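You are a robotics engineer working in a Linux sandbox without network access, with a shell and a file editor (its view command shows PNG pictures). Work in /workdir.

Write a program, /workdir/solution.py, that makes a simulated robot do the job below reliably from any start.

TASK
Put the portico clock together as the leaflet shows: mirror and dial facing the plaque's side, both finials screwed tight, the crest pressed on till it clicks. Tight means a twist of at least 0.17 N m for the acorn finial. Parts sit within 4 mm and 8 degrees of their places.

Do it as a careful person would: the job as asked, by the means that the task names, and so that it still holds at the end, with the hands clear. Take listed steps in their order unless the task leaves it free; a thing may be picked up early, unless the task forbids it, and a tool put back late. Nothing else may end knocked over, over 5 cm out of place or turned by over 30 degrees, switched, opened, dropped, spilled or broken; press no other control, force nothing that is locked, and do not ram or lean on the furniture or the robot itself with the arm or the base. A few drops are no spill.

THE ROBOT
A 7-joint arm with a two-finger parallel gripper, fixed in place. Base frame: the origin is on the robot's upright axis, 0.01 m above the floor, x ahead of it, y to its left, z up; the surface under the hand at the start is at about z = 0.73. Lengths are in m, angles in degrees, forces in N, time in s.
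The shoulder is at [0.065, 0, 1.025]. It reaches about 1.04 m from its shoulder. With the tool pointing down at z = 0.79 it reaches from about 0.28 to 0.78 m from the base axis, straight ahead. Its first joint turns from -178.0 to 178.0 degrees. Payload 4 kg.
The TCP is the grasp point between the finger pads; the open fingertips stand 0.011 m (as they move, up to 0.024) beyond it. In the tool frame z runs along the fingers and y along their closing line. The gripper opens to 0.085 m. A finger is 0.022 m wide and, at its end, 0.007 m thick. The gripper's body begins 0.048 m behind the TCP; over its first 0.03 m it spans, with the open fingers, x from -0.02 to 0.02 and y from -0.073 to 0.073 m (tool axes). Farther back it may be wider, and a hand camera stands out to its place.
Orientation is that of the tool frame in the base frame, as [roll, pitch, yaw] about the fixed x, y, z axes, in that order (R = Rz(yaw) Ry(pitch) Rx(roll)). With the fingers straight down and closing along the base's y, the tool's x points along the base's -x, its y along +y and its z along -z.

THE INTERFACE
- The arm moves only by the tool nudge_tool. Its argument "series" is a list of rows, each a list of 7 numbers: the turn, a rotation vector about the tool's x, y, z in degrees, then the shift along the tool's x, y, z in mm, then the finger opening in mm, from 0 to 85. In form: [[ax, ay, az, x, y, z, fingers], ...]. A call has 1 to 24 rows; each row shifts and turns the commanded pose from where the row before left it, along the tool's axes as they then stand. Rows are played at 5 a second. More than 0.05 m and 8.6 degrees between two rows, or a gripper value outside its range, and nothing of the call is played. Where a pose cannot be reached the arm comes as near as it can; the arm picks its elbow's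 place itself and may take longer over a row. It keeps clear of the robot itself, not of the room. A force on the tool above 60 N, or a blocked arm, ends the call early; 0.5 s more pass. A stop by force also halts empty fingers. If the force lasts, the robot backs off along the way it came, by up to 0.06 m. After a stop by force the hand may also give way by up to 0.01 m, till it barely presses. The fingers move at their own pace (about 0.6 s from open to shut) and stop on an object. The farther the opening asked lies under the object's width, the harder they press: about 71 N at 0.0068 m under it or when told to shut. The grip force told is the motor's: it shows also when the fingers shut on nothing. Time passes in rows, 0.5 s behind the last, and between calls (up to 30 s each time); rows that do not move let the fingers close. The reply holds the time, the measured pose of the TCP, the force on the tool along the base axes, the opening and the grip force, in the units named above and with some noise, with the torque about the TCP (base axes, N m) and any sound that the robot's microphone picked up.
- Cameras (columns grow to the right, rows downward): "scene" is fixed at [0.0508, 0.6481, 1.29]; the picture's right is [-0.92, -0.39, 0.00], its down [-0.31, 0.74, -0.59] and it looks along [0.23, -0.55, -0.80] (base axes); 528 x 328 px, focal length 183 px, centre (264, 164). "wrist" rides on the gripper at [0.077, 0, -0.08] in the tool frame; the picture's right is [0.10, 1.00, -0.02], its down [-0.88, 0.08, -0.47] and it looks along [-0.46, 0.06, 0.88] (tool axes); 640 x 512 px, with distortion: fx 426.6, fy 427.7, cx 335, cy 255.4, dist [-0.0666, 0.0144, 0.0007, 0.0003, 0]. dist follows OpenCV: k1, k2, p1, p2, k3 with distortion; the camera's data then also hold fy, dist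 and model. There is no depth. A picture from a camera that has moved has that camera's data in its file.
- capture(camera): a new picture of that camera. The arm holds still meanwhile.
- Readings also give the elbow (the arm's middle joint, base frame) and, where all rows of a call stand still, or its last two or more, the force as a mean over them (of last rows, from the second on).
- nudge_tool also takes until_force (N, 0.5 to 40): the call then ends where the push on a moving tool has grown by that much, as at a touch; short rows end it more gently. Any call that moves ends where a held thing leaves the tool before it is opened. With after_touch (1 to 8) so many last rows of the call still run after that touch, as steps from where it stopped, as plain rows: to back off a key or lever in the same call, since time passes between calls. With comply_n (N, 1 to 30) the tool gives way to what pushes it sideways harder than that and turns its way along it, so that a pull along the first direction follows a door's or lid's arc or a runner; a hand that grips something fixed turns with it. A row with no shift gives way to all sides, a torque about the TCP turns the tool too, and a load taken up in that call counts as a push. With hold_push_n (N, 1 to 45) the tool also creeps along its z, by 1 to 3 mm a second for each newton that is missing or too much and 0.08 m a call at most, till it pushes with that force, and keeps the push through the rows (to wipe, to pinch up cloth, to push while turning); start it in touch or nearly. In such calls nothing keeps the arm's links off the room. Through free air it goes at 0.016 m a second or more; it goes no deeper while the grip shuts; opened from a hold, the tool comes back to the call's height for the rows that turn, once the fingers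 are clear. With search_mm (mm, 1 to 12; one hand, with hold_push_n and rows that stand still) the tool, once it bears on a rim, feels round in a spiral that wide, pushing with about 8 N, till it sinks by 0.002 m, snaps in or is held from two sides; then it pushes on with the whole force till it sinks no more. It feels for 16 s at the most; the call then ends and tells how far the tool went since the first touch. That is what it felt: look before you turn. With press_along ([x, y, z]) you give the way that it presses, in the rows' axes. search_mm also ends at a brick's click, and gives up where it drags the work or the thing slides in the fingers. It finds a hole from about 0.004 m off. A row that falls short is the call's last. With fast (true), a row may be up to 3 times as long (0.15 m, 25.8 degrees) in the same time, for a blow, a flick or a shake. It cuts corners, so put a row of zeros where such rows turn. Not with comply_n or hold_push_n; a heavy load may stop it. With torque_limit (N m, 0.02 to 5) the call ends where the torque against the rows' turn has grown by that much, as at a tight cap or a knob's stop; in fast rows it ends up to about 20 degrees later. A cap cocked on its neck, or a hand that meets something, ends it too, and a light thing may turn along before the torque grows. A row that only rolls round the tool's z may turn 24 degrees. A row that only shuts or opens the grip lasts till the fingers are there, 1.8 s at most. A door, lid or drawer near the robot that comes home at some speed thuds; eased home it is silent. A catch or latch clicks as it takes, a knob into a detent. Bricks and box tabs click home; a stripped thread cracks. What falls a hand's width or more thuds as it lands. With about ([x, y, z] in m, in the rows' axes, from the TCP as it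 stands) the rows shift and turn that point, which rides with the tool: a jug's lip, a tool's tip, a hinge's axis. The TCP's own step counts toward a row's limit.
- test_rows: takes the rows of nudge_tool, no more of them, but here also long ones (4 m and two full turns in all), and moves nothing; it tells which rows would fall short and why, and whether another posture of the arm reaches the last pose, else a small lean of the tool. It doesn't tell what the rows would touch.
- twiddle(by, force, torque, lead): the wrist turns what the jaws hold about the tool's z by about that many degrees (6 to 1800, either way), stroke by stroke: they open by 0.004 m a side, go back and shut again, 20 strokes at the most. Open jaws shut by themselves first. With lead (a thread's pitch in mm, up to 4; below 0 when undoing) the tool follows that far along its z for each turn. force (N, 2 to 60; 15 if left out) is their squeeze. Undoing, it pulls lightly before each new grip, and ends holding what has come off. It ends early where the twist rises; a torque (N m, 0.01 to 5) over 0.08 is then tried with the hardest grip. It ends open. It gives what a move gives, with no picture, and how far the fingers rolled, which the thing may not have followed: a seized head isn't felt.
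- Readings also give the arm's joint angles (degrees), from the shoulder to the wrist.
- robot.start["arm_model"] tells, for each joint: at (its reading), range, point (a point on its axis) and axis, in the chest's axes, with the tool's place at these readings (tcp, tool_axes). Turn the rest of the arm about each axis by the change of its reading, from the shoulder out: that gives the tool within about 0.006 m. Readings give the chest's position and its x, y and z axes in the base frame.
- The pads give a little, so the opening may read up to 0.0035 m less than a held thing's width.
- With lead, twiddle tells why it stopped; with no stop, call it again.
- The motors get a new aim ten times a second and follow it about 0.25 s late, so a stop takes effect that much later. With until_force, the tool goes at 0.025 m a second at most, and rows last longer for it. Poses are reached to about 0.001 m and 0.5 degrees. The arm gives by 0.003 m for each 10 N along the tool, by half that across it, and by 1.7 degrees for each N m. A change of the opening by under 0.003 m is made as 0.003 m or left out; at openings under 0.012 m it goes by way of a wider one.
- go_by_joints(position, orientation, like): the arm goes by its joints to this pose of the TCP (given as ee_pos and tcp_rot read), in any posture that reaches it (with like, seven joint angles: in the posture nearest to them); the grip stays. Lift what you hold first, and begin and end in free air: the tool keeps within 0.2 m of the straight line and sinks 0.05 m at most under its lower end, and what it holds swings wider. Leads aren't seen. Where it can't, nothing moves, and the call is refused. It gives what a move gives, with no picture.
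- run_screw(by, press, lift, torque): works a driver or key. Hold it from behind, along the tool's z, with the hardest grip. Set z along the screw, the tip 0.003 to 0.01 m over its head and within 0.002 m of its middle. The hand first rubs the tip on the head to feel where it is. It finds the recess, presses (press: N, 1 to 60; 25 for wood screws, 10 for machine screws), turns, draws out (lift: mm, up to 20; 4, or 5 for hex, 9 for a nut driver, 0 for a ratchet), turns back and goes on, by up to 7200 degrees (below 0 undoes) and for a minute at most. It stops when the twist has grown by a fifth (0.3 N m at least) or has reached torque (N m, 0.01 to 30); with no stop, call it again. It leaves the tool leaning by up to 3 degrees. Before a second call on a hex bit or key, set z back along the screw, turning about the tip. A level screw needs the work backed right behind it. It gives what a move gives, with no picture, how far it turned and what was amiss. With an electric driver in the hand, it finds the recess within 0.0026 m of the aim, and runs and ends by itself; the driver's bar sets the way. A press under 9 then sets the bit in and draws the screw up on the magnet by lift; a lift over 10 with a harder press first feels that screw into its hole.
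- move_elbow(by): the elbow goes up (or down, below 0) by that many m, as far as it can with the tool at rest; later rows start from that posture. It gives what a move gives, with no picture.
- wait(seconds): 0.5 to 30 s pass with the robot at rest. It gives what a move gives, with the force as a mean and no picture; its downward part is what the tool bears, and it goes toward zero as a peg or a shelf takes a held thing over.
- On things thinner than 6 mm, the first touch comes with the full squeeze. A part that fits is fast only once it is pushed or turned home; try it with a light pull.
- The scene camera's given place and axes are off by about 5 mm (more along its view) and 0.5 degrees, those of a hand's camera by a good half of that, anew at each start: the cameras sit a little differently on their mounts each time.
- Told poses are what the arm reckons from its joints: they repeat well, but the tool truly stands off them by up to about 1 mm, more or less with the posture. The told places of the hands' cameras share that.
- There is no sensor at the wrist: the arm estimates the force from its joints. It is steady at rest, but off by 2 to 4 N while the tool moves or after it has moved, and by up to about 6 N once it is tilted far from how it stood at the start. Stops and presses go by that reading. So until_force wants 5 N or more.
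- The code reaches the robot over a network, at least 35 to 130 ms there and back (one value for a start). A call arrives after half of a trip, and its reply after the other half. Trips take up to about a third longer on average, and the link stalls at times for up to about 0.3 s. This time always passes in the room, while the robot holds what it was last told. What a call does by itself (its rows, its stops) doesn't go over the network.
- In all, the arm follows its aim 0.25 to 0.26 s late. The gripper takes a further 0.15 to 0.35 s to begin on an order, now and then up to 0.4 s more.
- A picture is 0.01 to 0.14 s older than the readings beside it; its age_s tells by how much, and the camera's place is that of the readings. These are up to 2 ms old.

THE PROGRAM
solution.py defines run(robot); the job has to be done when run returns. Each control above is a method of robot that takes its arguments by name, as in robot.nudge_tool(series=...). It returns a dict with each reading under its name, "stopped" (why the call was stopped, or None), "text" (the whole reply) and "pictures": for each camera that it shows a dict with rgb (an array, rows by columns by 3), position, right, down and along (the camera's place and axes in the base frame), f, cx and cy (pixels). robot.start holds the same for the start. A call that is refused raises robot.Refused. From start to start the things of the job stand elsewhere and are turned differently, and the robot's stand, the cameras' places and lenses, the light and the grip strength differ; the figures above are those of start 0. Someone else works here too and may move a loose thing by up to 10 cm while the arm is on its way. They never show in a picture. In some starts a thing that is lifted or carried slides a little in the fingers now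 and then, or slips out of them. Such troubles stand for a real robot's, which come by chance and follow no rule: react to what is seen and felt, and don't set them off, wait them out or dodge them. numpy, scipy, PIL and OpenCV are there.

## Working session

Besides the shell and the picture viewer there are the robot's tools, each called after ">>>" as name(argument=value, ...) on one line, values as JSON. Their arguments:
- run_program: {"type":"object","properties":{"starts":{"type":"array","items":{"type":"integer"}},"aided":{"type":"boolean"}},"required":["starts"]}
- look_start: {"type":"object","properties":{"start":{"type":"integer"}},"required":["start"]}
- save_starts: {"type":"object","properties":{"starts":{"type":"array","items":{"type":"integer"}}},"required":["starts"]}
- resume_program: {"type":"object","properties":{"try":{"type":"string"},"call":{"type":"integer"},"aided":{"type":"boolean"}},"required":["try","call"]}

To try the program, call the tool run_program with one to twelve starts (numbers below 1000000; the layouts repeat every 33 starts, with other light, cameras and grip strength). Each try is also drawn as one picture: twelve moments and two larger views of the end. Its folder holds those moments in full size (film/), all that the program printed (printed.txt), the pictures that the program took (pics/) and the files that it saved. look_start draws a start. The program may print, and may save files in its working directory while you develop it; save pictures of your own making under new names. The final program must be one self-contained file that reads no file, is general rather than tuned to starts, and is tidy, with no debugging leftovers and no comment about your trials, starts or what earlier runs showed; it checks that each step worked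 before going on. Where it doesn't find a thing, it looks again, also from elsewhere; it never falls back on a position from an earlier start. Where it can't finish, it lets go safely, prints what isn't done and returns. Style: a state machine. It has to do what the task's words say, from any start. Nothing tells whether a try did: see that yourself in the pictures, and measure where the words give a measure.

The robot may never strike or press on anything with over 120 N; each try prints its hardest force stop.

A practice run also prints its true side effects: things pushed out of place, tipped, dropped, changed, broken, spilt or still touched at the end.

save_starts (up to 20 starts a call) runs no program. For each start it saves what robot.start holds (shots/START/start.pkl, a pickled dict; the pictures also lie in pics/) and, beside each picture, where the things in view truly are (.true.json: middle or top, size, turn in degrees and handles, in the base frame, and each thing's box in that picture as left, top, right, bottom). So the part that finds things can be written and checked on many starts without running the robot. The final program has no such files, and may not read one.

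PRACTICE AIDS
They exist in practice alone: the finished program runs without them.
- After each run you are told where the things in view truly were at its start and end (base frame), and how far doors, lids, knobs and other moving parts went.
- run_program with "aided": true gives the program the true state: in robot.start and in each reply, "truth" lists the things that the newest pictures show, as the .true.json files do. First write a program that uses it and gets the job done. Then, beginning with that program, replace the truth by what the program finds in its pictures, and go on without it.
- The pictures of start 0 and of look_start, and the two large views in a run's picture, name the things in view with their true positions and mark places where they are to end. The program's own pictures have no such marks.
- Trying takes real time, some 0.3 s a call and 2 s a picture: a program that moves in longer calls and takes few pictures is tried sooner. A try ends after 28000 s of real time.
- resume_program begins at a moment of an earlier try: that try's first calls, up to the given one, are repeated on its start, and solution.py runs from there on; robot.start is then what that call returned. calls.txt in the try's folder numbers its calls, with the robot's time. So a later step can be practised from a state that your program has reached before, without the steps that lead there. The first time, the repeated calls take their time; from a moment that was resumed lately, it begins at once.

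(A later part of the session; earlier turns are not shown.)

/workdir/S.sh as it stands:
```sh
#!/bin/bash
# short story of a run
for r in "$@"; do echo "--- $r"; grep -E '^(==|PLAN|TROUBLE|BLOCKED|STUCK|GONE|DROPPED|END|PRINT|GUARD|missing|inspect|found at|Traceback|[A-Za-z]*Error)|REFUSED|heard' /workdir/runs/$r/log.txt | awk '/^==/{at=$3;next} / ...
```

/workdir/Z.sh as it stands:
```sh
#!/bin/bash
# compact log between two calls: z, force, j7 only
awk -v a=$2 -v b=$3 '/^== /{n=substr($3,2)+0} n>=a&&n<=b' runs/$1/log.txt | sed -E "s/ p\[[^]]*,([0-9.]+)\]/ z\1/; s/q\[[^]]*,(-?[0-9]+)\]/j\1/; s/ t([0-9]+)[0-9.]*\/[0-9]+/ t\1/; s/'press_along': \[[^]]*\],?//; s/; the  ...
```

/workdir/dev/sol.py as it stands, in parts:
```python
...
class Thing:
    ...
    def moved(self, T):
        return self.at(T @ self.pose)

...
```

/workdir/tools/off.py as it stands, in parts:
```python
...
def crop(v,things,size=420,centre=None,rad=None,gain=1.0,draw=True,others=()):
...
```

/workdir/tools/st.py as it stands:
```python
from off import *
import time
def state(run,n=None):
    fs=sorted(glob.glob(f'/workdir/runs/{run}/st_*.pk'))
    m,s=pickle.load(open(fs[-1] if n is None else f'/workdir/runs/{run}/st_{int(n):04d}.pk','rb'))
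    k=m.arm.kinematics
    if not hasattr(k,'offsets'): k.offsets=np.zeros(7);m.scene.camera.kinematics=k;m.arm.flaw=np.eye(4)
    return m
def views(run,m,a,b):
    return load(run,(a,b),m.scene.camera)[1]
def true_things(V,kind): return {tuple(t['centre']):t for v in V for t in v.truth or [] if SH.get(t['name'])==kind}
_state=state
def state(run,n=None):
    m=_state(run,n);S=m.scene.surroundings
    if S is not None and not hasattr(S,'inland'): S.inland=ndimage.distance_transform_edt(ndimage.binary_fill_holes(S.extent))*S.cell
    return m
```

>>> run_program(starts=[186,192,193,194,195,196,198,199,200,230], aided=true)

```text
start 186: the program ran to its end; ended at 1548 s after 555 calls; force stops 0; side effects: none; picture: runs/035_start186/film.png
truly, at the start (base frame, m): clock plinth middle [0.375, 0.531, 0.829], turned -120.0 degrees; round column base middle [0.235, 0.282, 0.757], turned -115.0 degrees; alabaster column middle [0.213, 0.539, 0.788], turned -65.0 degrees; square capital middle [0.183, 0.618, 0.757], turned -128.0 degrees; round column base middle [0.475, 0.18, 0.757], turned 86.0 degrees; alabaster column middle [0.37, 0.188, 0.788], turned -50.0 degrees; square capital middle [0.412, 0.261, 0.757], turned -121.0 degrees; clock bridge middle [0.259, 0.347, 0.777], turned -32.0 degrees; clock mirror middle [0.176, 0.679, 0.817], turned 156.0 degrees; blue urn middle [0.049, 0.523, 0.777], turned -92.0 degrees; clock drum middle [0.722, 0.192, 0.801], turned 63.0 degrees; acorn finial middle [0.488, 0.48, 0.76], turned 58.0 degrees; acorn finial middle [0.554, 0.182, 0.76], turned 77.0 degrees; pine cone crest middle [0.513, 0.278, 0.76], turned 65.0 degrees; bridge rest middle [0.259, 0.347, 0.757], turned -32.0 degrees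; movement holder middle [0.649, 0.363, 0.764], turned -24.0 degrees
truly, at the end (base frame, m): clock plinth middle [0.354, 0.5, 0.829], turned -122.0 degrees; alabaster column middle [0.315, 0.439, 0.834], turned -85.0 degrees; round column base middle [0.314, 0.439, 0.788], turned -69.0 degrees; clock bridge middle [0.354, 0.501, 0.9], turned -123.0 degrees; clock mirror middle [0.37, 0.489, 0.832], turned -122.0 degrees; clock drum middle [0.354, 0.501, 0.952], turned -123.0 degrees; acorn finial middle [0.315, 0.439, 0.917], turned 164.0 degrees; acorn finial middle [0.392, 0.562, 0.917], turned -19.0 degrees; pine cone crest middle [0.354, 0.501, 1.014], turned 150.0 degrees; bridge rest middle [0.259, 0.347, 0.757], turned -32.0 degrees
0 left

start 192: the program ran to its end; ended at 2449 s after 804 calls; force stops 0; side effects: none; picture: runs/035_start192/film.png
truly, at the start (base frame, m): clock plinth middle [0.343, 0.502, 0.825], turned -52.0 degrees; round column base middle [0.044, 0.576, 0.75], turned 132.0 degrees; alabaster column middle [0.385, 0.649, 0.782], turned 127.0 degrees; square capital middle [0.186, 0.582, 0.75], turned -153.0 degrees; round column base middle [0.442, 0.587, 0.75], turned -40.0 degrees; alabaster column middle [0.638, 0.212, 0.782], turned -105.0 degrees; square capital middle [0.52, 0.321, 0.75], turned 116.0 degrees; clock bridge middle [0.437, 0.321, 0.756], turned -128.0 degrees; clock mirror middle [0.092, 0.736, 0.812], turned 161.0 degrees; blue urn middle [0.057, 0.672, 0.771], turned 146.0 degrees; clock drum middle [0.51, 0.555, 0.795], turned 41.0 degrees; acorn finial middle [0.316, 0.69, 0.753], turned -22.0 degrees; acorn finial middle [0.564, 0.186, 0.753], turned 21.0 degrees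; pine cone crest middle [0.536, 0.126, 0.753], turned -33.0 degrees; bridge rest middle [0.267, 0.376, 0.749], turned -55.0 degrees
truly, at the end (base frame, m): clock plinth middle [0.328, 0.485, 0.825], turned -48.0 degrees; clock bridge middle [0.328, 0.486, 0.898], turned 131.0 degrees; blue urn middle [0.315, 0.473, 0.803], turned -107.0 degrees; clock drum middle [0.328, 0.485, 0.952], turned -48.0 degrees; acorn finial middle [0.278, 0.541, 0.916], turned 50.0 degrees; acorn finial middle [0.378, 0.429, 0.916], turned -14.0 degrees; pine cone crest middle [0.328, 0.485, 1.016], turned 147.0 degrees; bridge rest middle [0.267, 0.376, 0.749], turned -55.0 degrees
0 left

start 193: the program ran to its end; ended at 1719 s after 686 calls; force stops 0; side effects: none; picture: runs/035_start193/film.png
truly, at the start (base frame, m): clock plinth middle [0.357, 0.445, 0.814], turned 138.0 degrees; round column base middle [0.223, 0.543, 0.744], turned 155.0 degrees; alabaster column middle [0.059, 0.616, 0.774], turned 111.0 degrees; square capital middle [0.454, 0.31, 0.744], turned 36.0 degrees; round column base middle [0.561, 0.378, 0.744], turned 87.0 degrees; alabaster column middle [0.765, 0.229, 0.774], turned -177.0 degrees; clock bridge middle [0.199, 0.395, 0.764], turned -178.0 degrees; clock mirror middle [0.664, 0.478, 0.802], turned 143.0 degrees; clock drum middle [0.111, 0.704, 0.801], turned 145.0 degrees; acorn finial middle [0.515, 0.506, 0.746], turned 20.0 degrees; acorn finial middle [0.317, 0.294, 0.746], turned -36.0 degrees; pine cone crest middle [0.335, 0.672, 0.746], turned -18.0 degrees; bridge rest middle [0.225, 0.401, 0.744], turned -20.0 degrees
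truly, at the end (base frame, m): clock plinth middle [0.357, 0.443, 0.814], turned 138.0 degrees; alabaster column middle [0.304, 0.49, 0.818], turned 92.0 degrees; alabaster column middle [0.41, 0.397, 0.818], turned 100.0 degrees; clock bridge middle [0.356, 0.444, 0.883], turned 138.0 degrees; clock mirror middle [0.344, 0.429, 0.817], turned 138.0 degrees; clock drum middle [0.356, 0.444, 0.933], turned 138.0 degrees; pine cone crest middle [0.356, 0.444, 0.994], turned 153.0 degrees; bridge rest middle [0.225, 0.401, 0.744], turned -20.0 degrees
0 left

start 194: the program ran to its end; ended at 1666 s after 620 calls; force stops 0; side effects: none; picture: runs/035_start194/film.png
truly, at the start (base frame, m): clock plinth middle [0.563, 0.323, 0.814], turned 115.0 degrees; round column base middle [0.163, 0.433, 0.744], turned 161.0 degrees; alabaster column middle [0.243, 0.459, 0.774], turned 67.0 degrees; round column base middle [0.642, 0.156, 0.744], turned -123.0 degrees; alabaster column middle [0.673, -0.091, 0.774], turned 33.0 degrees; square capital middle [0.58, -0.079, 0.744], turned 132.0 degrees; clock bridge middle [0.449, 0.298, 0.761], turned 123.0 degrees; clock mirror middle [0.415, 0.522, 0.802], turned -59.0 degrees; blue urn middle [0.309, 0.587, 0.764], turned -20.0 degrees; clock drum middle [0.772, 0.128, 0.787], turned -36.0 degrees; acorn finial middle [0.34, 0.422, 0.747], turned -76.0 degrees; acorn finial middle [0.445, 0.074, 0.747], turned 122.0 degrees; pine cone crest middle [0.555, -0.013, 0.747], turned 56.0 degrees; movement holder middle [0.614, 0.029, 0.751], turned -26.0 degrees; bridge rest middle [0.462, 0.214, 0.744], turned -66.0 degrees
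truly, at the end (base frame, m): clock plinth middle [0.562, 0.323, 0.814], turned 114.0 degrees; alabaster column middle [0.532, 0.388, 0.819], turned 34.0 degrees; round column base middle [0.591, 0.258, 0.774], turned -91.0 degrees; alabaster column middle [0.59, 0.258, 0.819], turned 57.0 degrees; clock bridge middle [0.562, 0.322, 0.884], turned 114.0 degrees; clock mirror middle [0.544, 0.315, 0.817], turned 114.0 degrees; clock drum middle [0.562, 0.322, 0.934], turned 113.0 degrees; acorn finial middle [0.533, 0.388, 0.9], turned 132.0 degrees; acorn finial middle [0.591, 0.258, 0.9], turned -66.0 degrees; pine cone crest middle [0.562, 0.322, 0.995], turned -78.0 degrees; leaflet middle [0.725, 0.529, 0.864], turned -52.0 degrees; bridge rest middle [0.462, 0.214, 0.744], turned -66.0 degrees; mirror holder middle [0.448, 0.516, 0.754], turned -48.0 degrees
0 left

start 195: the program ran to its end; ended at 1566 s after 575 calls; force stops 0; side effects: none; picture: runs/035_start195/film.png
truly, at the start (base frame, m): clock plinth middle [0.378, 0.548, 0.822], turned 134.0 degrees; round column base middle [0.227, 0.512, 0.745], turned 75.0 degrees; alabaster column middle [0.064, 0.5, 0.777], turned 143.0 degrees; square capital middle [0.399, 0.402, 0.745], turned 137.0 degrees; round column base middle [-0.059, 0.601, 0.745], turned -51.0 degrees; alabaster column middle [0.29, 0.418, 0.777], turned 123.0 degrees; square capital middle [0.353, 0.248, 0.745], turned 164.0 degrees; clock bridge middle [0.206, 0.333, 0.763], turned 179.0 degrees; clock mirror middle [0.093, 0.662, 0.808], turned 167.0 degrees; blue urn middle [0.09, 0.443, 0.766], turned 50.0 degrees; clock drum middle [0.646, 0.266, 0.808], turned 165.0 degrees; acorn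 finial middle [0.223, 0.701, 0.747], turned -37.0 degrees; acorn finial middle [0.483, 0.203, 0.747], turned -78.0 degrees; pine cone crest middle [0.659, 0.407, 0.747], turned 111.0 degrees; bridge rest middle [0.244, 0.326, 0.743], turned -24.0 degrees; mirror holder middle [0.133, 0.653, 0.755], turned -13.0 degrees
truly, at the end (base frame, m): clock plinth middle [0.378, 0.548, 0.822], turned 134.0 degrees; clock bridge middle [0.379, 0.547, 0.898], turned -46.0 degrees; blue urn middle [0.392, 0.561, 0.799], turned 60.0 degrees; clock drum middle [0.379, 0.547, 0.953], turned 134.0 degrees; acorn finial middle [0.324, 0.604, 0.916], turned -93.0 degrees; acorn finial middle [0.433, 0.492, 0.916], turned 124.0 degrees; pine cone crest middle [0.379, 0.547, 1.02], turned 149.0 degrees; leaflet middle [0.445, 0.756, 0.879], turned -33.0 degrees
0 left

start 196: the program ran to its end; ended at 1354 s after 471 calls; force stops 0; side effects: none; picture: runs/035_start196/film.png
truly, at the start (base frame, m): clock plinth middle [0.419, 0.349, 0.815], turned -64.0 degrees; round column base middle [0.079, 0.517, 0.743], turned 23.0 degrees; alabaster column middle [0.311, 0.462, 0.773], turned -166.0 degrees; round column base middle [0.499, 0.166, 0.743], turned 93.0 degrees; alabaster column middle [0.666, 0.251, 0.773], turned 24.0 degrees; square capital middle [0.535, 0.073, 0.743], turned 98.0 degrees; clock bridge middle [0.313, 0.284, 0.762], turned -67.0 degrees; clock mirror middle [0.26, 0.653, 0.802], turned 133.0 degrees; blue urn middle [0.181, 0.536, 0.762], turned 168.0 degrees; clock drum middle [0.579, 0.348, 0.786], turned 1.0 degrees; acorn finial middle [0.137, 0.438, 0.745], turned -6.0 degrees; acorn finial middle [0.525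, 0.01, 0.745], turned -167.0 degrees; pine cone crest middle [0.68, 0.078, 0.745], turned 86.0 degrees; bridge rest middle [0.307, 0.291, 0.742], turned -60.0 degrees; movement holder middle [0.619, 0.18, 0.749], turned -61.0 degrees; leaflet middle [0.667, 0.519, 0.875], turned -58.0 degrees
truly, at the end (base frame, m): clock plinth middle [0.419, 0.348, 0.815], turned -64.0 degrees; alabaster column middle [0.388, 0.414, 0.819], turned 150.0 degrees; alabaster column middle [0.451, 0.283, 0.819], turned 41.0 degrees; clock bridge middle [0.419, 0.348, 0.886], turned -64.0 degrees; clock mirror middle [0.437, 0.357, 0.817], turned -64.0 degrees; blue urn middle [0.404, 0.341, 0.794], turned 164.0 degrees; clock drum middle [0.419, 0.349, 0.938], turned -65.0 degrees; acorn finial middle [0.387, 0.414, 0.903], turned -35.0 degrees; acorn finial middle [0.451, 0.283, 0.903], turned -51.0 degrees; pine cone crest middle [0.419, 0.349, 0.999], turned 41.0 degrees; bridge rest middle [0.307, 0.291, 0.742], turned -60.0 degrees; leaflet middle [0.667, 0.519, 0.875], turned -58.0 degrees
0 left

start 198: the program ran to its end; ended at 1383 s after 582 calls; force stops 0; side effects: none; picture: runs/035_start198/film.png
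truly, at the start (base frame, m): clock plinth middle [0.515, 0.468, 0.816], turned 76.0 degrees; round column base middle [0.641, 0.152, 0.739], turned -48.0 degrees; alabaster column middle [0.249, 0.506, 0.771], turned -134.0 degrees; square capital middle [0.182, 0.446, 0.739], turned -29.0 degrees; round column base middle [0.342, 0.433, 0.739], turned -30.0 degrees; alabaster column middle [0.418, 0.285, 0.771], turned 84.0 degrees; square capital middle [0.137, 0.561, 0.739], turned 41.0 degrees; clock bridge middle [0.269, 0.327, 0.756], turned -56.0 degrees; clock mirror middle [0.192, 0.602, 0.802], turned 151.0 degrees; blue urn middle [0.36, 0.622, 0.76], turned 169.0 degrees; clock drum middle [0.719, 0.161, 0.785], turned 123.0 degrees; acorn finial middle [0.22, 0.726, 0.741], turned 98.0 degrees; acorn finial middle [0.567, 0.241, 0.741], turned -93.0 degrees; pine cone crest middle [0.404, 0.361, 0.741], turned 44.0 degrees; bridge rest middle [0.291, 0.325, 0.738], turned -9.0 degrees
truly, at the end (base frame, m): clock plinth middle [0.477, 0.447, 0.816], turned 81.0 degrees; round column base middle [0.641, 0.152, 0.739], turned -48.0 degrees; alabaster column middle [0.249, 0.506, 0.771], turned -134.0 degrees; square capital middle [0.182, 0.446, 0.739], turned -29.0 degrees; round column base middle [0.342, 0.433, 0.739], turned -30.0 degrees; alabaster column middle [0.418, 0.285, 0.771], turned 84.0 degrees; square capital middle [0.137, 0.561, 0.739], turned 41.0 degrees; clock bridge middle [0.269, 0.327, 0.756], turned -56.0 degrees; clock mirror middle [0.192, 0.602, 0.802], turned 151.0 degrees; blue urn middle [0.36, 0.622, 0.76], turned 169.0 degrees; clock drum middle [0.719, 0.161, 0.785], turned 123.0 degrees; acorn finial middle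 [0.22, 0.726, 0.741], turned 98.0 degrees; acorn finial middle [0.567, 0.241, 0.741], turned -93.0 degrees; pine cone crest middle [0.392, 0.355, 0.741], turned 37.0 degrees; bridge rest middle [0.291, 0.325, 0.738], turned -9.0 degrees; movement holder middle [0.735, 0.297, 0.746], turned 6.0 degrees
13 left

start 199: the program ran to its end; ended at 1469 s after 525 calls; force stops 0; side effects: none; picture: runs/035_start199/film.png
truly, at the start (base frame, m): clock plinth middle [0.56, 0.252, 0.812], turned -29.0 degrees; round column base middle [0.684, 0.009, 0.742], turned -5.0 degrees; alabaster column middle [0.377, 0.343, 0.772], turned -57.0 degrees; square capital middle [0.814, 0.168, 0.742], turned 63.0 degrees; round column base middle [0.323, 0.326, 0.742], turned 94.0 degrees; alabaster column middle [0.656, -0.093, 0.772], turned -78.0 degrees; square capital middle [0.326, 0.497, 0.742], turned -131.0 degrees; clock bridge middle [0.435, 0.188, 0.761], turned -64.0 degrees; clock mirror middle [0.472, 0.575, 0.8], turned 129.0 degrees; blue urn middle [0.675, 0.324, 0.761], turned 18.0 degrees; clock drum middle [0.872, 0.033, 0.785], turned 101.0 degrees; acorn finial middle [0.281, 0.454, 0.745], turned -2.0 degrees; acorn finial middle [0.626, -0.009, 0.745], turned -124.0 degrees; pine cone crest middle [0.638, 0.392, 0.745], turned 147.0 degrees; bridge rest middle [0.417, 0.217, 0.742], turned -50.0 degrees; mirror holder middle [0.496, 0.546, 0.752], turned -51.0 degrees
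truly, at the end (base frame, m): clock plinth middle [0.559, 0.249, 0.812], turned -31.0 degrees; alabaster column middle [0.499, 0.286, 0.817], turned -74.0 degrees; round column base middle [0.499, 0.285, 0.772], turned 97.0 degrees; clock bridge middle [0.559, 0.249, 0.881], turned 149.0 degrees; clock mirror middle [0.57, 0.266, 0.815], turned -31.0 degrees; clock drum middle [0.559, 0.248, 0.931], turned -31.0 degrees; acorn finial middle [0.499, 0.286, 0.897], turned -107.0 degrees; acorn finial middle [0.62, 0.213, 0.897], turned -32.0 degrees; pine cone crest middle [0.559, 0.248, 0.991], turned 30.0 degrees; bridge rest middle [0.417, 0.217, 0.742], turned -50.0 degrees
0 left

start 200: the program ran to its end; ended at 1612 s after 579 calls; force stops 0; side effects: none; picture: runs/035_start200/film.png
truly, at the start (base frame, m): clock plinth middle [0.628, 0.391, 0.823], turned -138.0 degrees; alabaster column middle [0.278, 0.56, 0.783], turned -148.0 degrees; round column base middle [0.803, 0.257, 0.753], turned -80.0 degrees; alabaster column middle [0.681, 0.011, 0.783], turned 124.0 degrees; square capital middle [0.608, 0.226, 0.753], turned -142.0 degrees; clock bridge middle [0.436, 0.332, 0.77], turned -60.0 degrees; clock mirror middle [0.399, 0.601, 0.811], turned 135.0 degrees; blue urn middle [0.322, 0.511, 0.772], turned 46.0 degrees; clock drum middle [0.559, 0.084, 0.796], turned -88.0 degrees; acorn finial middle [0.599, 0.51, 0.756], turned -105.0 degrees; acorn finial middle [0.661, 0.15, 0.756], turned 101.0 degrees; pine cone crest middle [0.499, 0.159, 0.755], turned 162.0 degrees; bridge rest middle [0.415, 0.3, 0.752], turned -83.0 degrees; mirror holder middle [0.445, 0.583, 0.763], turned -52.0 degrees
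truly, at the end (base frame, m): clock plinth middle [0.544, 0.334, 0.823], turned -136.0 degrees; alabaster column middle [0.493, 0.284, 0.828], turned 163.0 degrees; alabaster column middle [0.595, 0.383, 0.828], turned 157.0 degrees; clock bridge middle [0.544, 0.333, 0.893], turned -136.0 degrees; clock mirror middle [0.558, 0.32, 0.826], turned -136.0 degrees; clock drum middle [0.544, 0.333, 0.944], turned -136.0 degrees; acorn finial middle [0.493, 0.284, 0.91], turned 13.0 degrees; acorn finial middle [0.596, 0.383, 0.91], turned 96.0 degrees; pine cone crest middle [0.544, 0.333, 1.004], turned 134.0 degrees; bridge rest middle [0.415, 0.3, 0.753], turned -83.0 degrees
0 left

start 230: the program ran to its end; ended at 1589 s after 559 calls; force stops 0; side effects: none; picture: runs/035_start230/film.png
truly, at the start (base frame, m): clock plinth middle [0.529, 0.489, 0.815], turned -41.0 degrees; round column base middle [0.313, 0.434, 0.742], turned -143.0 degrees; alabaster column middle [0.515, 0.703, 0.773], turned -160.0 degrees; square capital middle [0.239, 0.584, 0.742], turned 37.0 degrees; round column base middle [0.771, 0.23, 0.742], turned -15.0 degrees; alabaster column middle [0.648, 0.182, 0.773], turned 49.0 degrees; square capital middle [0.675, 0.237, 0.742], turned -35.0 degrees; clock bridge middle [0.509, 0.374, 0.747], turned 139.0 degrees; clock mirror middle [0.316, 0.727, 0.802], turned 142.0 degrees; blue urn middle [0.227, 0.637, 0.762], turned -59.0 degrees; clock drum middle [0.757, 0.45, 0.786], turned 31.0 degrees; acorn finial middle [0.168, 0.7, 0.745], turned -28.0 degrees; acorn finial middle [0.608, 0.136, 0.745], turned 68.0 degrees; pine cone crest middle [0.632, 0.245, 0.744], turned 162.0 degrees
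truly, at the end (base frame, m): clock plinth middle [0.465, 0.439, 0.815], turned -31.0 degrees; round column base middle [0.403, 0.477, 0.773], turned -127.0 degrees; clock bridge middle [0.465, 0.44, 0.887], turned 148.0 degrees; blue urn middle [0.456, 0.424, 0.794], turned 58.0 degrees; clock drum middle [0.466, 0.439, 0.94], turned -31.0 degrees; acorn finial middle [0.402, 0.478, 0.904], turned 162.0 degrees; acorn finial middle [0.528, 0.401, 0.904], turned 123.0 degrees; pine cone crest middle [0.466, 0.439, 1.002], turned -124.0 degrees; bridge rest middle [0.442, 0.321, 0.741], turned -65.0 degrees
0 left
```

```bash
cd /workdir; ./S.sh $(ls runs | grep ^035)
```

```text
--- 035_start186
  @0 missing [] holders 2
 urn<plinth,0,> urn mirror
  @102 TROUBLE PICK the mirror isnt where it was seen
 mirror
  @116 TROUBLE PICK the mirror isnt where it was seen
 mirror
  @130 TROUBLE PICK the mirror isnt where it was seen
 mirror base column B F I0.65 capital S21.1 bridge S13.1 S12.4 I0.71 finial<finial,102,> finial B finial<finial,102,> finial B drum crest B F [#544 snap] I0.64
  @553 PRINT The clock is put together.
  @553 END 0 left; calls 554 sim 1547.8 real 2545 cpu 291 rss 341
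--- 035_start192
  @0 missing [] holders 3
 urn
  @66 TROUBLE LIFT the part slipped out of the fingers
 urn B F
  @97 TROUBLE INSERT the urn didnt find its rod or socket
  @103 TROUBLE CARRY the clock isnt where it stood
 B F I0.68 mirror B F S14.0 S13.8 S14.0 S13.7
  @156 TROUBLE INSERT the mirror didnt come to its seat
 B F S12.7 S12.2 S12.6 S12.4
  @169 TROUBLE INSERT the mirror didnt come to its seat
 B F S16.9 S16.7 S15.9 S15.8
  @191 TROUBLE INSERT the mirror didnt come to its seat
 B F S16.7 S16.5 S17.0 S16.8
  @204 TROUBLE INSERT the mirror didnt come to its seat
 mirror mirror<mirror,90,> mirror S5.9 S5.9 S5.8 S5.8 I0.79 base base<base,0,> base column capital bridge finial<finial,102,> finial B finial<None>
  @577 TROUBLE SHOVE the fingers met something while they pushed the plinth
 finial<None>
  @600 missing [] holders 3
 finial<None> finial<finial,102,> finial B drum crest [#797 snap ]
  @801 PRINT The clock is put together.
  @801 END 0 left; calls 803 sim 2448.4 real 3310 cpu 447 rss 394
--- 035_start193
  @0 missing [] holders 2
 urn [#65 thud ]
  @63 TROUBLE CARRY the part slipped out of the fingers
 urn mirror I0.79 base column
  @209 TROUBLE CARRY the part slipped out of the fingers
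 column capital bridge finial<finial,102,>
  @353 TROUBLE CARRY the part slipped out of the fingers
 finial B finial<finial,102,> finial
  @481 TROUBLE CARRY the part slipped out of the fingers
 finial<finial,102,> finial B drum crest<crest,83,> crest R@639 R@645 [#670 snap]
  @674 PRINT The clock is put together.
  @674 END 0 left; calls 676 sim 1718.9 real 2779 cpu 307 rss 319
--- 035_start194
  @0 missing [] holders 3
 urn mirror base column capital bridge finial<finial,102,> finial B finial<finial,102,> finial B drum crest<crest,91,>
  @495 TROUBLE PICK the fingers met something on their way to the crest
 crest<crest,91,>
  @513 TROUBLE PICK the fingers met something on their way to the crest
 crest<crest,91,>
  @531 TROUBLE PICK the fingers met something on their way to the crest
 crest<crest,91,>
  @554 TROUBLE PICK the fingers met something on their way to the crest
 crest<crest,91,> crest [#613 snap]
  @617 PRINT The clock is put together.
  @617 END 0 left; calls 619 sim 1665.9 real 2819 cpu 289 rss 325
--- 035_start195
  @0 missing [] holders 2
 urn mirror R@79 I0.73 base R@141 R@148 column capital S23.2 bridge finial<finial,102,> R@312 R@317 R@330 finial R@342 B finial<finial,102,> finial B drum crest<crest,83,> crest [#531 snap]
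  @535 PRINT The clock is put together.
  @535 END 0 left; calls 537 sim 1566.4 real 2658 cpu 266 rss 319
--- 035_start196
  @0 missing [] holders 2
 urn mirror base column capital bridge finial<finial,102,> finial B finial<finial,102,> finial B drum crest<crest,83,> crest [#464 snap]
  @468 PRINT The clock is put together.
  @468 END 0 left; calls 470 sim 1353.6 real 2435 cpu 268 rss 340
--- 035_start198
  @0 missing [] holders 2
 urn<plinth,0,>
  @579 PRINT Not done: urn, mirror, base, base, column, column, capital, capital, bridge, finial, finial, drum, crest
  @579 END 13 left; calls 581 sim 1383.2 real 1846 cpu 448 rss 314
--- 035_start199
  @0 missing [] holders 2
 urn mirror base
  @136 TROUBLE PICK the base isnt where it was seen
 base column capital S20.8 S20.4 bridge finial<finial,102,> finial B finial<finial,102,> finial B drum crest<crest,83,> crest [#518 snap]
  @522 PRINT The clock is put together.
  @522 END 0 left; calls 524 sim 1469.1 real 2562 cpu 319 rss 333
--- 035_start200
  @0 missing [] holders 2
 urn<bridge,7,> urn<plinth,0,> urn mirror base column capital bridge S12.6 S12.2 S7.9 S7.2 I0.76
  @308 TROUBLE CHECK the bridge doesnt sit in its place
 bridge S11.7 S11.0 finial<finial,102,> finial B finial<finial,102,> finial B drum crest<crest,83,> crest [#567 snap] I0.71
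  @577 PRINT The clock is put together.
  @577 END 0 left; calls 578 sim 1612.3 real 2824 cpu 254 rss 333
--- 035_start230
  @0 missing [] holders 3
 urn<bridge,0,> urn<plinth,0,> urn mirror B F I0.73 base column
  @208 TROUBLE CARRY the part slipped out of the fingers
 column capital
  @278 TROUBLE CARRY the part slipped out of the fingers
 capital bridge S13.7 S13.7 finial<finial,102,> finial B finial<finial,102,> finial B drum crest [#552 snap ]
  @556 PRINT The clock is put together.
  @556 END 0 left; calls 558 sim 1589.2 real 2611 cpu 269 rss 336
```

```bash
cd /workdir; ./Z.sh 035_start198 50 125 190 | grep -v "^  #.*nudge[0-9]*  t" | grep -v REFUSED | head -70
```

```text
== CHOOSE @51
PLAN urn ('plinth', False, 0, 21, [3.5, 0.0, 0.0, 1.5, 1.5])
== PICK @51
standoff [0.2 0.3 0.1] 0.6
  #55 nudge9 {uf: 10} t132 z0.796 F[-0.9,0.4,0.4] M0.04 w35.6/0 j-88 
  #56 nudge4 {uf: 8} t133 z0.7882 F[0.1,0.7,0.2] M-0.04 w35.6/0 j-88 
load planar [-0.2 -0.3 -0.2] 0.43
grip 21.1 21.2 50.1 [0.1,0.3,0.5,-0.0,-0.1,-0.3] 0.48
   truth plinth [0.3, 0.7, 1.4] tilt 0.1 0 yaw 76.8 76.0 
== SLIDE @58
  #59 nudge10 {uf: 25} t137 z0.787 F[3.6,3.5,-0.3] M-0.35 w20.0/50 j-61 
== FIND_CLOCK @61
clock 0.7 [7.5,-0.9,-0.0,0.0,0.0,-24.4]
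   truth plinth [-0.1, -0.9, 1.1] tilt 0.0 0 yaw 78.1 78.0 
== CHOOSE @68
PLAN urn ('plinth', False, 0, 21, [3.5, 0.0, 0.0, 1.5, 1.5])
== PICK @68
  #70 go_by  t174 z1.0112 F[0.6,0.6,-0.3] M-0.05 w34.8/0 j-102 
standoff [0.6 0.6 0. ] 0.61
  #73 nudge9 {uf: 10} t177 z0.7959 F[-0.3,-0.5,0.4] M-0.17 w34.8/0 j-102 
  #74 nudge4 {uf: 8} t179 z0.7884 F[-1.0,0.2,-0.4] M-0.14 w34.8/0 j-101 
load planar [-0.1 -0.2 -0.1] 0.58
grip 21.1 21.2 49.5 [-0.5,0.3,0.1,0.1,-0.4,0.0] 0.63
   truth plinth [0.4, -0.3, 0.8] tilt 0.2 0 yaw 78.1 78.0 
== SLIDE @76
  #77 nudge3 {uf: 25} t182 z0.7887 F[1.7,2.8,0.4] M-0.57 w19.6/50 j-80 
== FIND_CLOCK @79
clock 0.7 [7.6,-1.7,0.0,0.0,0.0,-23.5]
   truth plinth [0.3, 0.1, 1.1] tilt 0.0 0 yaw 79.0 79.0 
== CHOOSE @86
PLAN urn ('plinth', False, 0, 21, [3.5, 0.0, 0.0, 1.5, 1.5])
== PICK @86
standoff [0.1 0.4 0.2] 0.62
  #90 nudge9 {uf: 10} t218 z0.7957 F[-1.0,0.6,-0.6] M-0.06 w35.6/0 j-99 
  #91 nudge4 {uf: 8} t220 z0.7887 F[-0.1,-0.1,0.8] M0.01 w35.6/0 j-99 
load planar [-0.  -0.2 -0. ] 0.57
grip 21.1 21.2 50.0 [0.3,0.2,-0.3,0.0,-0.2,0.0] 0.61
   truth plinth [0.3, 0.8, 1.1] tilt 0.0 0 yaw 79.0 79.0 
== SLIDE @93
  #94 nudge3 {uf: 25} t222 z0.7889 F[2.5,4.3,-0.4] M-0.39 w19.6/50 j-79 
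== FIND_CLOCK @96
clock 0.71 [7.3,-1.0,0.0,0.0,0.0,-23.1]
   truth plinth [-0.2, -0.2, 1.1] tilt 0.0 0 yaw 79.4 79.0 
== CHOOSE @103
PLAN urn ('plinth', False, 0, 21, [3.5, 0.0, 0.0, 1.5, 1.5])
== PICK @103
standoff [0.3 0.4 0.1] 0.62
  #107 nudge9 {uf: 10} t260 z0.7943 F[0.2,0.6,0.7] M-0.18 w35.6/0 j-96 
  #108 nudge4 {uf: 8} t261 z0.7892 F[-1.4,0.9,0.1] M0.09 w35.6/0 j-96 
load planar [-0.1 -0.2 -0.1] 0.5
grip 21.1 21.2 49.2 [0.8,0.4,-0.9,-0.1,-0.0,-0.1] 0.59
   truth plinth [-0.1, 0.3, 1.4] tilt 0.1 0 yaw 79.6 79.0 
== SLIDE @110
  #111 nudge3 {uf: 25} t264 z0.7892 F[1.7,1.4,1.0] M-0.59 w19.6/50 j-76 
== FIND_CLOCK @113
clock 0.7 [6.5,-1.9,-0.0,0.0,0.0,-22.8]
   truth plinth [0.0, -0.2, 1.1] tilt 0.0 0 yaw 79.4 79.0 
== CHOOSE @120
PLAN urn ('plinth', False, 0, 21, [3.5, 0.0, 0.0, 1.5, 1.5])
== PICK @120
standoff [0.2 0.7 0.3] 0.59
  #124 nudge9 {uf: 10} t299 z0.7953 F[0.3,0.4,0.9] M0.0 w35.6/0 j-95 
  #125 nudge4 {uf: 8} t300 z0.7881 F[-0.2,0.4,0.8] M-0.06 w35.6/0 j-95 
load planar [-0.  -0.2  0. ] 0.55
grip 21.1 21.2 50.2 [-1.0,0.5,-0.6,0.0,0.2,0.3] 0.6
   truth plinth [-0.0, 0.4, 1.4] tilt 0.1 0 yaw 79.4 79.0 
```

```bash
cd /workdir; ./Z.sh 035_start192 50 160 170 | grep -v "^  #.*nudge[0-9]*  t" | grep -v REFUSED | grep -v "^== [RLP]" | head -130
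```

```text
== CHOOSE @55
PLAN urn ('urn', True, 0, 26, [0.7, 5.0, 5.0, 0.0, 0.0])
   truth urn [-0.3, -0.6, 0.5] tilt 0.0 0 yaw -15.8 146.0 
== CHOOSE @59
PLAN urn ('urn', True, 0, 26, [0.6, 0.0, 0.0, 0.1, 0.0])
  #61 go_by  t150 z0.8451 F[1.4,0.2,-0.1] M-0.09 w40.5/0 j118 
standoff [0.4 0.  0.2] 0.69
  #63 nudge9 {uf: 10} t152 z0.8019 F[1.5,1.1,1.5] M0.13 w40.5/0 j117 
  #64 nudge4 {uf: 8} t154 z0.7947 F[2.1,2.7,0.9] M0.08 w40.5/0 j117 
load planar [ 0.1 -0.5  0. ] 0.66
grip 26.3 26.5 76.0 [0.0,0.0,-0.2,-0.3,-0.2,0.1] 0.71
   truth urn [0.2, 0.1, 0.8] tilt 0.3 1 yaw -17.1 146.0 
  #67 nudge7 {uf: 20} t157 z0.8179 F[1.6,0.9,-0.5] M-0.14 w14.5/0 j117 stopped in row 6: the held thing left the tool
TROUBLE LIFT the part slipped out of the fingers
  #69 nudge10 {uf: 15} t161 z0.8544 F[2.4,0.7,-0.2] M-0.06 w14.5/0 j116 
clock hidden
== CHOOSE @77
PLAN urn ('urn', True, 80, 26, [5.3, 0.0, 80.0, 0.9, 1.2])
   truth urn [0.5, -0.5, 1.8] tilt 80.0 85 yaw 112.8 -69.0 
== CHOOSE @86
PLAN urn ('urn', True, 80, 26, [5.1, 0.0, 80.0, 0.7, 1.2])
standoff [-0.4  0.3  0.1] 0.48
  #90 nudge9 {uf: 10} t216 z0.7793 F[2.0,0.6,-0.4] M0.12 w40.5/0 j-55 
  #91 nudge5 {uf: 8} t217 z0.7712 F[0.7,3.3,1.0] M-0.02 w40.5/0 j-56 
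load planar [ 1.  -0.5  0.8] 0.43
grip 26.3 26.0 75.6 [0.9,-0.8,0.1,0.1,-0.1,0.5] 0.58
   truth urn [0.1, 1.4, 1.2] tilt 80.2 85 yaw 111.2 -69.0 
  #94 nudge7 {uf: 20} t221 z0.802 F[1.7,-0.3,-0.5] M-0.01 w26.0/75 j-56 
== CARRY @94
stopover [49, 140, 94, 113, 58, 59, 22]
slip 0.0 0.5 | [0.9,-0.1,-1.1,0.1,0.5,-0.0] 0.54 was 0.58
   truth urn [-0.7, 0.8, 1.1] tilt 0.2 5 yaw 83.5 -110.0 
clock 0.68 [-1.0,-0.5,0.0,0.0,0.0,0.2]
   truth plinth [-0.8, 0.3, 1.3] tilt 0.0 0 yaw -51.5 -52.0 
== INSERT @97
  #98 nudge4 {uf: 8} t234 z0.8354 F[3.1,1.2,1.8] M-0.53 w26.0/76 j-148 
  #99 nudge3 {uf: 8} t235 z0.8298 F[2.3,1.4,2.8] M-0.42 w26.0/76 j-148 
  #100 nudge10 {uf: 6} t238 z0.8241 F[2.5,1.7,2.2] M-0.4 w26.0/75 j-150 stopped in row 10: the force on the tool changed by as much as was asked; the commanded pose now l
BLOCKED at -2.6 aside 1.3
  #101 nudge2 {push: 8,'search_mm': 4} t253 z0.8166 F[2.43,0.65,9.53] M-0.27 w26.0/76 j-147 the tool went since the first touch: [-0.009,0.0005,-0.0004]
found at [-11.4,0.3,-6.5,-3.5,0.6,0.8]
TROUBLE INSERT the urn didn't find its rod or socket
  #103 nudge5 {uf: 20} t256 z0.8326 F[1.4,0.7,0.4] M-0.47 w26.0/76 j-146 
== CARRY @103
slip -1.3 0.34 | [1.3,-0.1,-1.0,-0.4,-3.6,0.0] 0.6 was 0.5
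   truth urn [-0.3, 1.0, 1.1] tilt 3.5 1 yaw 83.2 -110.0 
clock 0.24 [-4.2,-2.3,0.0,0.0,0.0,1.5]
TROUBLE CARRY the clock isn't where it stood
  #107 nudge1 {uf: 20} t259 z0.8406 F[2.74,1.69,0.28] M-0.55 w26.0/75 j-148 
== FIND_CLOCK @107
slip -0.1 0.1 | [-3.5,5.5,-12.6,-5.1,-9.8,-2.5] 0.36 was 0.6
slip 0.0 0.34 | [-6.6,1.7,6.0,-5.2,-3.8,-5.0] 0.56 was 0.36
slip 0.0 0.55 | [-0.5,0.4,1.0,2.7,1.5,0.3] 0.64 was 0.56
clock 0.57 [-3.9,-7.7,-0.0,0.0,0.0,-1.1]
   truth plinth [-0.3, -0.5, 1.3] tilt 0.0 0 yaw -52.6 -53.0 
== CARRY @115
slip 0.1 0.62 | [-0.4,0.1,0.7,-0.0,-0.1,-0.0] 0.64 was 0.64
   truth urn [1.6, 0.6, -1.5] tilt 0.3 3 yaw 82.3 -111.0 
clock 0.64 [-0.9,-0.2,0.0,0.0,0.0,0.0]
   truth plinth [-1.0, 0.0, 1.3] tilt 0.0 0 yaw -52.6 -53.0 
== INSERT @119
  #120 nudge3 {uf: 8} t293 z0.8442 F[2.5,-1.4,1.0] M-0.07 w26.0/76 j-145 
  #121 nudge3 {uf: 8} t294 z0.8404 F[2.2,1.2,1.4] M-0.33 w26.0/75 j-146 
  #122 nudge11 {uf: 6} t297 z0.8334 F[3.1,0.4,2.8] M-0.32 w26.0/76 j-146 stopped in row 11: the force on the tool changed by as much as was asked; the commanded pose now 
BLOCKED at -2.6 aside 0.7
  #123 nudge2 {push: 8,'search_mm': 4} t301 z0.8226 F[1.81,0.3,7.5] M-0.3 w26.0/75 j-147 the tool went since the first touch: [0.0014,0.0007,-0.0108] | stopped in row 2: 
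found at [-12.7,-0.2,4.6,-0.3,1.4,0.2]
  #124 nudge7 {uf: 6} t303 z0.8224 F[1.6,0.6,4.1] M-0.32 w26.0/75 j-147 stopped in row 5: the force on the tool changed by as much as was asked; the commanded pose now li
seated at -3.2
== CHECK @126
clock 0.51 [0.6,-0.3,0.0,0.0,0.0,-0.4]
sighted [-0.0,0.1,-1.1,0.0,0.0,0.0]
inspect [-0.8,0.9,0.7,0.9,0.9,-3.2] 0.68
   truth urn [0.0, -0.3, 1.5] tilt 0.0 0 yaw 82.1 -111.0 
== CHOOSE @135
PLAN mirror ('mirror', True, 0, 6, [2.6, 29.8, 30.0, 0.9, 0.5])
   truth mirror [-0.3, -0.7, 1.3] tilt 0.2 0 yaw 160.7 161.0 
== CHOOSE @141
PLAN mirror ('mirror', True, 0, 6, [2.6, 29.8, 30.0, 0.9, 0.5])
  #143 go_by  t357 z0.9081 F[0.1,2.1,-0.4] M0.11 w20.5/0 j88 
standoff [ 0.6 -0.  -0. ] 0.68
  #145 nudge9 {uf: 10} t360 z0.8717 F[0.5,1.7,1.3] M0.25 w20.5/0 j89 
  #146 nudge4 {uf: 8} t361 z0.8651 F[-0.3,2.4,0.6] M0.25 w20.5/0 j89 
load planar [ 0.1 -0.3  0.1] 0.66
grip 5.9 6.0 74.6 [-0.6,0.4,-0.2,0.4,0.0,-0.0] 0.64
   truth mirror [0.2, -0.6, 1.2] tilt 0.4 0 yaw 161.3 161.0 
  #149 nudge7 {uf: 20} t365 z0.8948 F[0.9,0.0,-1.4] M-0.09 w6.0/76 j87 
== CARRY @149
route margin 11
route margin 11
  #153 go_by  t384 z1.0804 F[1.1,0.7,-1.9] M-0.11 w6.0/75 j-120 
  #154 go_by  t385 z1.0893 F[0.7,1.1,0.0] M-0.11 w6.0/75 j-124 
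slip -0.9 0.41 | [-10.1,13.3,-5.9,14.8,11.2,0.0] 0.65 was 0.64
   truth mirror [-2.4, 3.5, 3.2] tilt 0.1 5 yaw -53.0 -53.0 
clock 0.65 [-0.4,-0.1,-0.0,0.0,0.0,0.5]
   truth plinth [-0.2, 0.7, 1.3] tilt 0.0 0 yaw -52.5 -53.0 
== INSERT @156
  #157 nudge4 {uf: 8} t389 z0.9027 F[1.2,-0.8,0.9] M-0.11 w6.0/74 j-126 
  #158 nudge2 {uf: 8} t390 z0.899 F[2.0,1.0,1.4] M-0.19 w6.0/76 j-126 
  #159 nudge11 {uf: 6} t393 z0.8943 F[2.4,0.0,1.1] M-0.05 w6.0/75 j-127 stopped in row 11: the force on the tool changed by as much as was asked; the commanded pose now l
BLOCKED at -0.5 aside 1.0
  #160 nudge2 {push: 8,'search_mm': 4} t410 z0.894 F[-0.03,0.8,8.21] M-0.29 w6.0/75 j-128 the tool went since the first touch: [0.0008,-0.0047,-0.0001]
found at [3.0,2.1,2.6,0.5,1.0,1.3]
  #161 nudge5 {uf: 10} t412 z0.8941 F[5.2,0.4,1.9] M-0.18 w6.0/75 j-128 stopped in row 5: the force on the tool changed by as much as was asked; the commanded pose now li
STUCK at 14.0
  #162 nudge8 {push: 12,} t414 z0.8939 F[4.55,1.84,10.24] M-0.17 w6.0/75 j-128 
STUCK at 13.8
  #163 nudge8 {push: 12,'search_mm': 2} t431 z0.8941 F[3.5,2.62,8.49] M0.32 w6.0/75 j-128 the tool went since the first touch: [0.0002,0.0,0.0002]
STUCK at 14.0
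  #164 nudge8 {push: 12,} t433 z0.8938 F[3.53,2.56,10.96] M-0.05 w6.0/75 j-128 
STUCK at 13.7
  #165 nudge8 {push: 12,'search_mm': 2} t450 z0.8934 F[3.58,2.89,8.26] M-0.54 w6.0/75 j-127 the tool went since the first touch: [0.0,0.0005,-0.0002]
seated at 13.3
TROUBLE INSERT the mirror didn't come to its seat
```

```bash
cd /workdir; ./Z.sh 035_start192 165 290 170 | grep -E "^(slip|   truth m|PLAN|TROUBLE|grip|seated|BLOCKED|entered|== (SET|INS))" | head -60; cd tools; cat > d.py <<'E'
from st import *
r='035_start192'
m=state(r,149);sc=m.scene;L=sc.load
V=views(r,m,148,156)
ims=[crop(v,[L.seen.moved(v.tool)],500,rad=.075) for v in V]
cv2.imwrite('/workdir/view/a.png',np.hstack(ims))
E
python3 d.py
```

```text
slip -4.8 0.41 | [-12.5,16.2,-7.7,18.5,14.1,-0.2] 0.68 was 0.65
   truth mirror [-3.6, 3.9, 3.2] tilt 0.5 6 yaw -52.7 -53.0 
== INSERT @169
BLOCKED at -1.2 aside 0.4
seated at 12.2
TROUBLE INSERT the mirror didn't come to its seat
slip 0.1 0.51 | [0.2,-3.9,4.2,-3.6,-0.1,0.0] 0.56 was 0.68
slip -1.3 0.41 | [3.8,4.4,-5.3,7.3,-0.2,6.0] 0.48 was 0.56
slip 0.6 0.46 | [-0.8,2.5,-3.4,-3.5,-1.9,-0.4] 0.45 was 0.48
slip -14.1 0.39 | [-18.0,20.0,-8.3,13.7,12.1,-0.0] 0.71 was 0.46
   truth mirror [-7.8, 8.5, 9.4] tilt 0.2 10 yaw -48.6 -49.0 
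== INSERT @191
BLOCKED at 3.5 aside 1.1
seated at 15.6
TROUBLE INSERT the mirror didn't come to its seat
slip 1.5 0.23 | [-9.8,11.8,8.9,17.3,15.1,-0.1] 0.47 was 0.71
   truth mirror [-9.5, 8.7, 8.0] tilt 0.2 13 yaw -48.8 -49.0 
== INSERT @204
BLOCKED at 2.3 aside 0.5
seated at 16.5
TROUBLE INSERT the mirror didn't come to its seat
slip 5.1 0.41 | [0.5,-0.8,-2.8,-0.9,-2.6,-0.0] 0.54 was 0.47
   truth mirror [12.6, -4.5, 7.7] tilt 0.2 15 yaw 160.5 161.0 
== SET_DOWN @220
seated at 13.6
PLAN mirror ('mirror', True, 0, 6, [2.4, 29.8, 30.0, 0.9, 0.4])
PLAN mirror ('mirror', True, 90, 6, [5.5, 65.0, 25.0, 1.6, 0.7])
   truth mirror [0.0, -1.2, 1.7] tilt 90.0 90 yaw -110.6 159.0 
PLAN mirror ('mirror', False, 90, 6, [3.9, 40.0, 40.0, 1.7, 0.4])
grip 5.9 6.0 74.4 [-0.2,0.3,-0.6,-0.3,0.3,0.2] 0.68
   truth mirror [1.2, -1.0, 1.8] tilt 90.0 90 yaw -133.1 67.0 
slip 4.7 0.43 | [1.4,7.4,4.8,2.5,-0.4,0.0] 0.74 was 0.68
   truth mirror [0.0, 1.8, 1.1] tilt 90.1 90 yaw -103.2 71.0 
== SET_DOWN @263
seated at -0.1
PLAN mirror ('mirror', True, 90, 6, [3.4, 60.0, 30.0, 0.5, 0.6])
   truth mirror [-0.2, -0.3, 1.7] tilt 90.0 90 yaw -9.3 -99.0 
PLAN mirror ('mirror', True, 90, 6, [3.3, 60.0, 30.0, 0.5, 0.5])
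grip 5.9 6.0 75.7 [-0.5,-0.4,-0.2,-0.4,-0.1,-0.0] 0.7
   truth mirror [-0.3, -0.9, 1.0] tilt 90.0 90 yaw -15.6 -10.0 
slip -5.2 0.28 | [0.5,-1.4,-5.2,-0.5,-0.4,-0.0] 0.63 was 0.7
   truth mirror [-0.4, 1.1, 6.5] tilt 0.1 0 yaw -50.0 -50.0 
```

View /workdir/view/a.png

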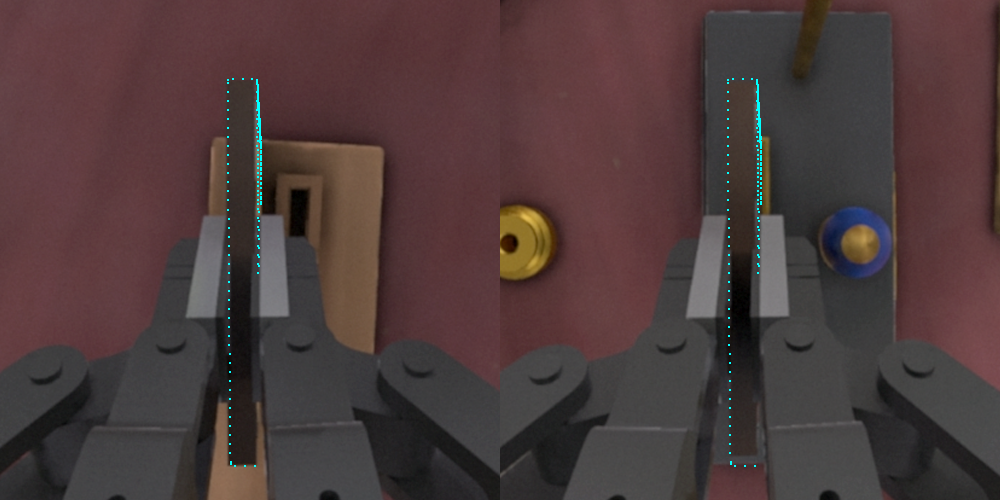

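```bash
cd /workdir; cat dev/m34*.py; sed -n '/^class View/,$p' dev/m30*.py
```

```text
# ------------------------------------------------------------------------------------------------
# Fitting shapes to the edges in pictures
# ------------------------------------------------------------------------------------------------
def in_sight(points, view, others):
    """Which of the points the picture shows, past the fingers and the other things."""
    back = inv(view.tool)
    seen = view.camera.shows(view.project(points))
    seen &= ~view.fingers.hides(apply(back, points), apply(back, view.eye))
    for other in [*others, *view.held]:
        seen &= ~other.hides(points, view.eye)
    return seen


class Outline:
    """A thing's edges in one view, and the picture's edges found across them."""

    def __init__(self, thing, view, others, reach):
        self.view = view
        per_pixel = norm(view.eye - thing.middle) / view.camera.focal[0]
        points, directions = thing.shape.edges(thing.local(view.eye), 4 * per_pixel)
        seen = in_sight(thing.placed(points), view, others)
        self.points, directions = points[seen], directions[seen]
        self.pixels = view.project(thing.placed(self.points))
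        along = unit(view.project(thing.placed(self.points + 0.1 * MM * directions)) - self.pixels)
        self.normals = along[:, ::-1] * [1, -1]
        if seen.any():
            self.find_edges(along, reach)

    def find_edges(self, along, reach):
        steps = np.arange(-reach - 2, reach + 3.0)
        lines = self.pixels[:, None] + steps[:, None] * self.normals[:, None]
        image = np.float32(self.view.rgb)
        profile = np.mean([sample(image, lines + t * along[:, None]) for t in (-1.5, -0.5, 0.5, 1.5)], 0)
        change = norm(profile[:, 2:] - profile[:, :-2])
        before, here, after = change[:, :-2], change[:, 1:-1], change[:, 2:]
        self.offsets = steps[2:-2] + 0.5 * (before - after) / np.minimum(before - 2 * here + after, -1e-3)
        contrast = here / (norm(profile[:, 2:-2]) + 60)
        self.strength = np.clip((contrast - 0.03) / 0.12, 0, 1.5) * ((here >= before) & (here > after))

    def shifts(self, thing):
        return ((self.view.project(thing.placed(self.points)) - self.pixels) * self.normals).sum(1)

    def match(self, thing, tolerance):
        """Pair each point with the picture's likeliest edge; return how well each is borne out."""
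        nearness = np.exp(-0.5 * ((self.offsets - self.shifts(thing)[:, None]) / tolerance) ** 2)
        best = np.arange(len(nearness)), (self.strength * nearness).argmax(1)
        self.target, strength = self.offsets[best], np.minimum(self.strength[best], 1)
        self.weight = np.sqrt(strength) * (nearness[best] > 0.02)
        return strength * nearness[best]

    def misses(self, thing):
        return (self.shifts(thing) - self.target) * self.weight


def outlines(thing, views, others, reach):
    found = [Outline(thing, view, others, reach) for view in views]
    return [outline for outline in found if len(outline.points)]


def varied(thing, x, axes=np.eye(3)):
    """The thing shifted by x[:3], turned by x[3:6] about its middle and grown by x[6]."""
    pivot = pose(axes, thing.middle)
    return replace(thing, pose=pivot @ small_motion(x) @ inv(pivot) @ thing.pose, scale=thing.scale * (1 + x[6]))


def fit(thing, views, others, spread, reach=8, axes=np.eye(3)):
    """Move the thing till its edges lie on the pictures'; also tell which share of them does."""
    found = []
    for span in (reach, reach // 2, 3) if reach > 7 else (reach, 3):
        found = outlines(thing, views, others, span)
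        if not found:
            return thing, 0.0
        for tolerance in (span / 2, span / 3, span / 4):
            for outline in found:
                outline.match(thing, tolerance)

            def misses(x, start=thing):
                moved = varied(start, x, axes)
                return np.concatenate([outline.misses(moved) for outline in found])

            thing = varied(thing, solve(misses, spread, 1.5 * tolerance, rounds=2), axes)
    return thing, float(np.concatenate([outline.match(thing, 0.8) for outline in found]).mean())


def refit(thing, view, others, shift, turn=0):
    """Correct a resting thing's place by one picture, which tells nothing along the line of sight."""
    fitted, support = fit(thing, [view], others, [shift, shift, 0, 0, 0, turn, 0])
    sight = unit(thing.middle - view.eye)
    return fitted.moved(pose(None, (thing.middle - fitted.middle) @ sight * sight)), support


class View:
    """A picture of the wrist camera, with the state of the hand."""

    def __init__(self, picture, camera, joints, opening):
        self.camera, self.joints = camera, joints
        self.rgb = np.asarray(picture["rgb"], np.uint8)
        self.told_tool = told_pose(picture) @ inv(camera.told_mount)
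        self.fingers = Shape(*hand_shape(opening).solids[:8])
        self.held = []  # the part in the fingers, if it is only in the way of the view
        self.place()

    def place(self):
        """Work out where the tool and the camera truly stood."""
        self.tool = self.camera.kinematics.flaw(self.joints) @ self.told_tool
        self.pose = self.tool @ self.camera.mount

    @property
    def eye(self):
        return self.pose[:3, 3]

    def project(self, points):
        return self.camera.pixels(apply(inv(self.pose), points))

    def mask(self, hulls):
        mask = np.zeros(self.rgb.shape[:2], np.uint8)
        for hull in hulls:
            cv2.fillConvexPoly(mask, cv2.convexHull(self.project(hull).round().astype(np.int32)), 1)
        return mask

    def covered_by(self, things):
        ahead = [thing for thing in things if apply(inv(self.pose), thing.middle)[2] > thing.radius]
        return self.mask(thing.placed(thing.shape.hull) for thing in ahead) > 0

    def finger_mask(self):
        hulls = [apply(self.tool, list(itertools.product(*zip(block.low, block.high)))) for block in self.fingers.solids]
        hulls += [part.placed(part.shape.hull) for part in self.held]
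        return cv2.dilate(self.mask(hulls), np.ones((21, 21), np.uint8)) > 0

    def features(self):
        grey = cv2.cvtColor(self.rgb, cv2.COLOR_RGB2GRAY)
        spots, looks = cv2.SIFT_create(1200, contrastThreshold=0.015).detectAndCompute(
            grey, np.uint8(~self.finger_mask))
        if not spots:
            return np.zeros((0, 3)), np.zeros((0, 128))
        order = np.argsort([-spot.response for spot in spots])
        pixels = np.array([spot.pt for spot in spots])[order] - 0.25
        return self.camera.rays(pixels), unit(looks[order]).astype(np.float32)


def sample(image, pixels):
    """The image's values at pixels given as a two-dimensional array of (column, row)."""
    return cv2.remap(image, pixels.astype(np.float32), None, cv2.INTER_LINEAR,
                     borderMode=cv2.BORDER_REPLICATE)
```

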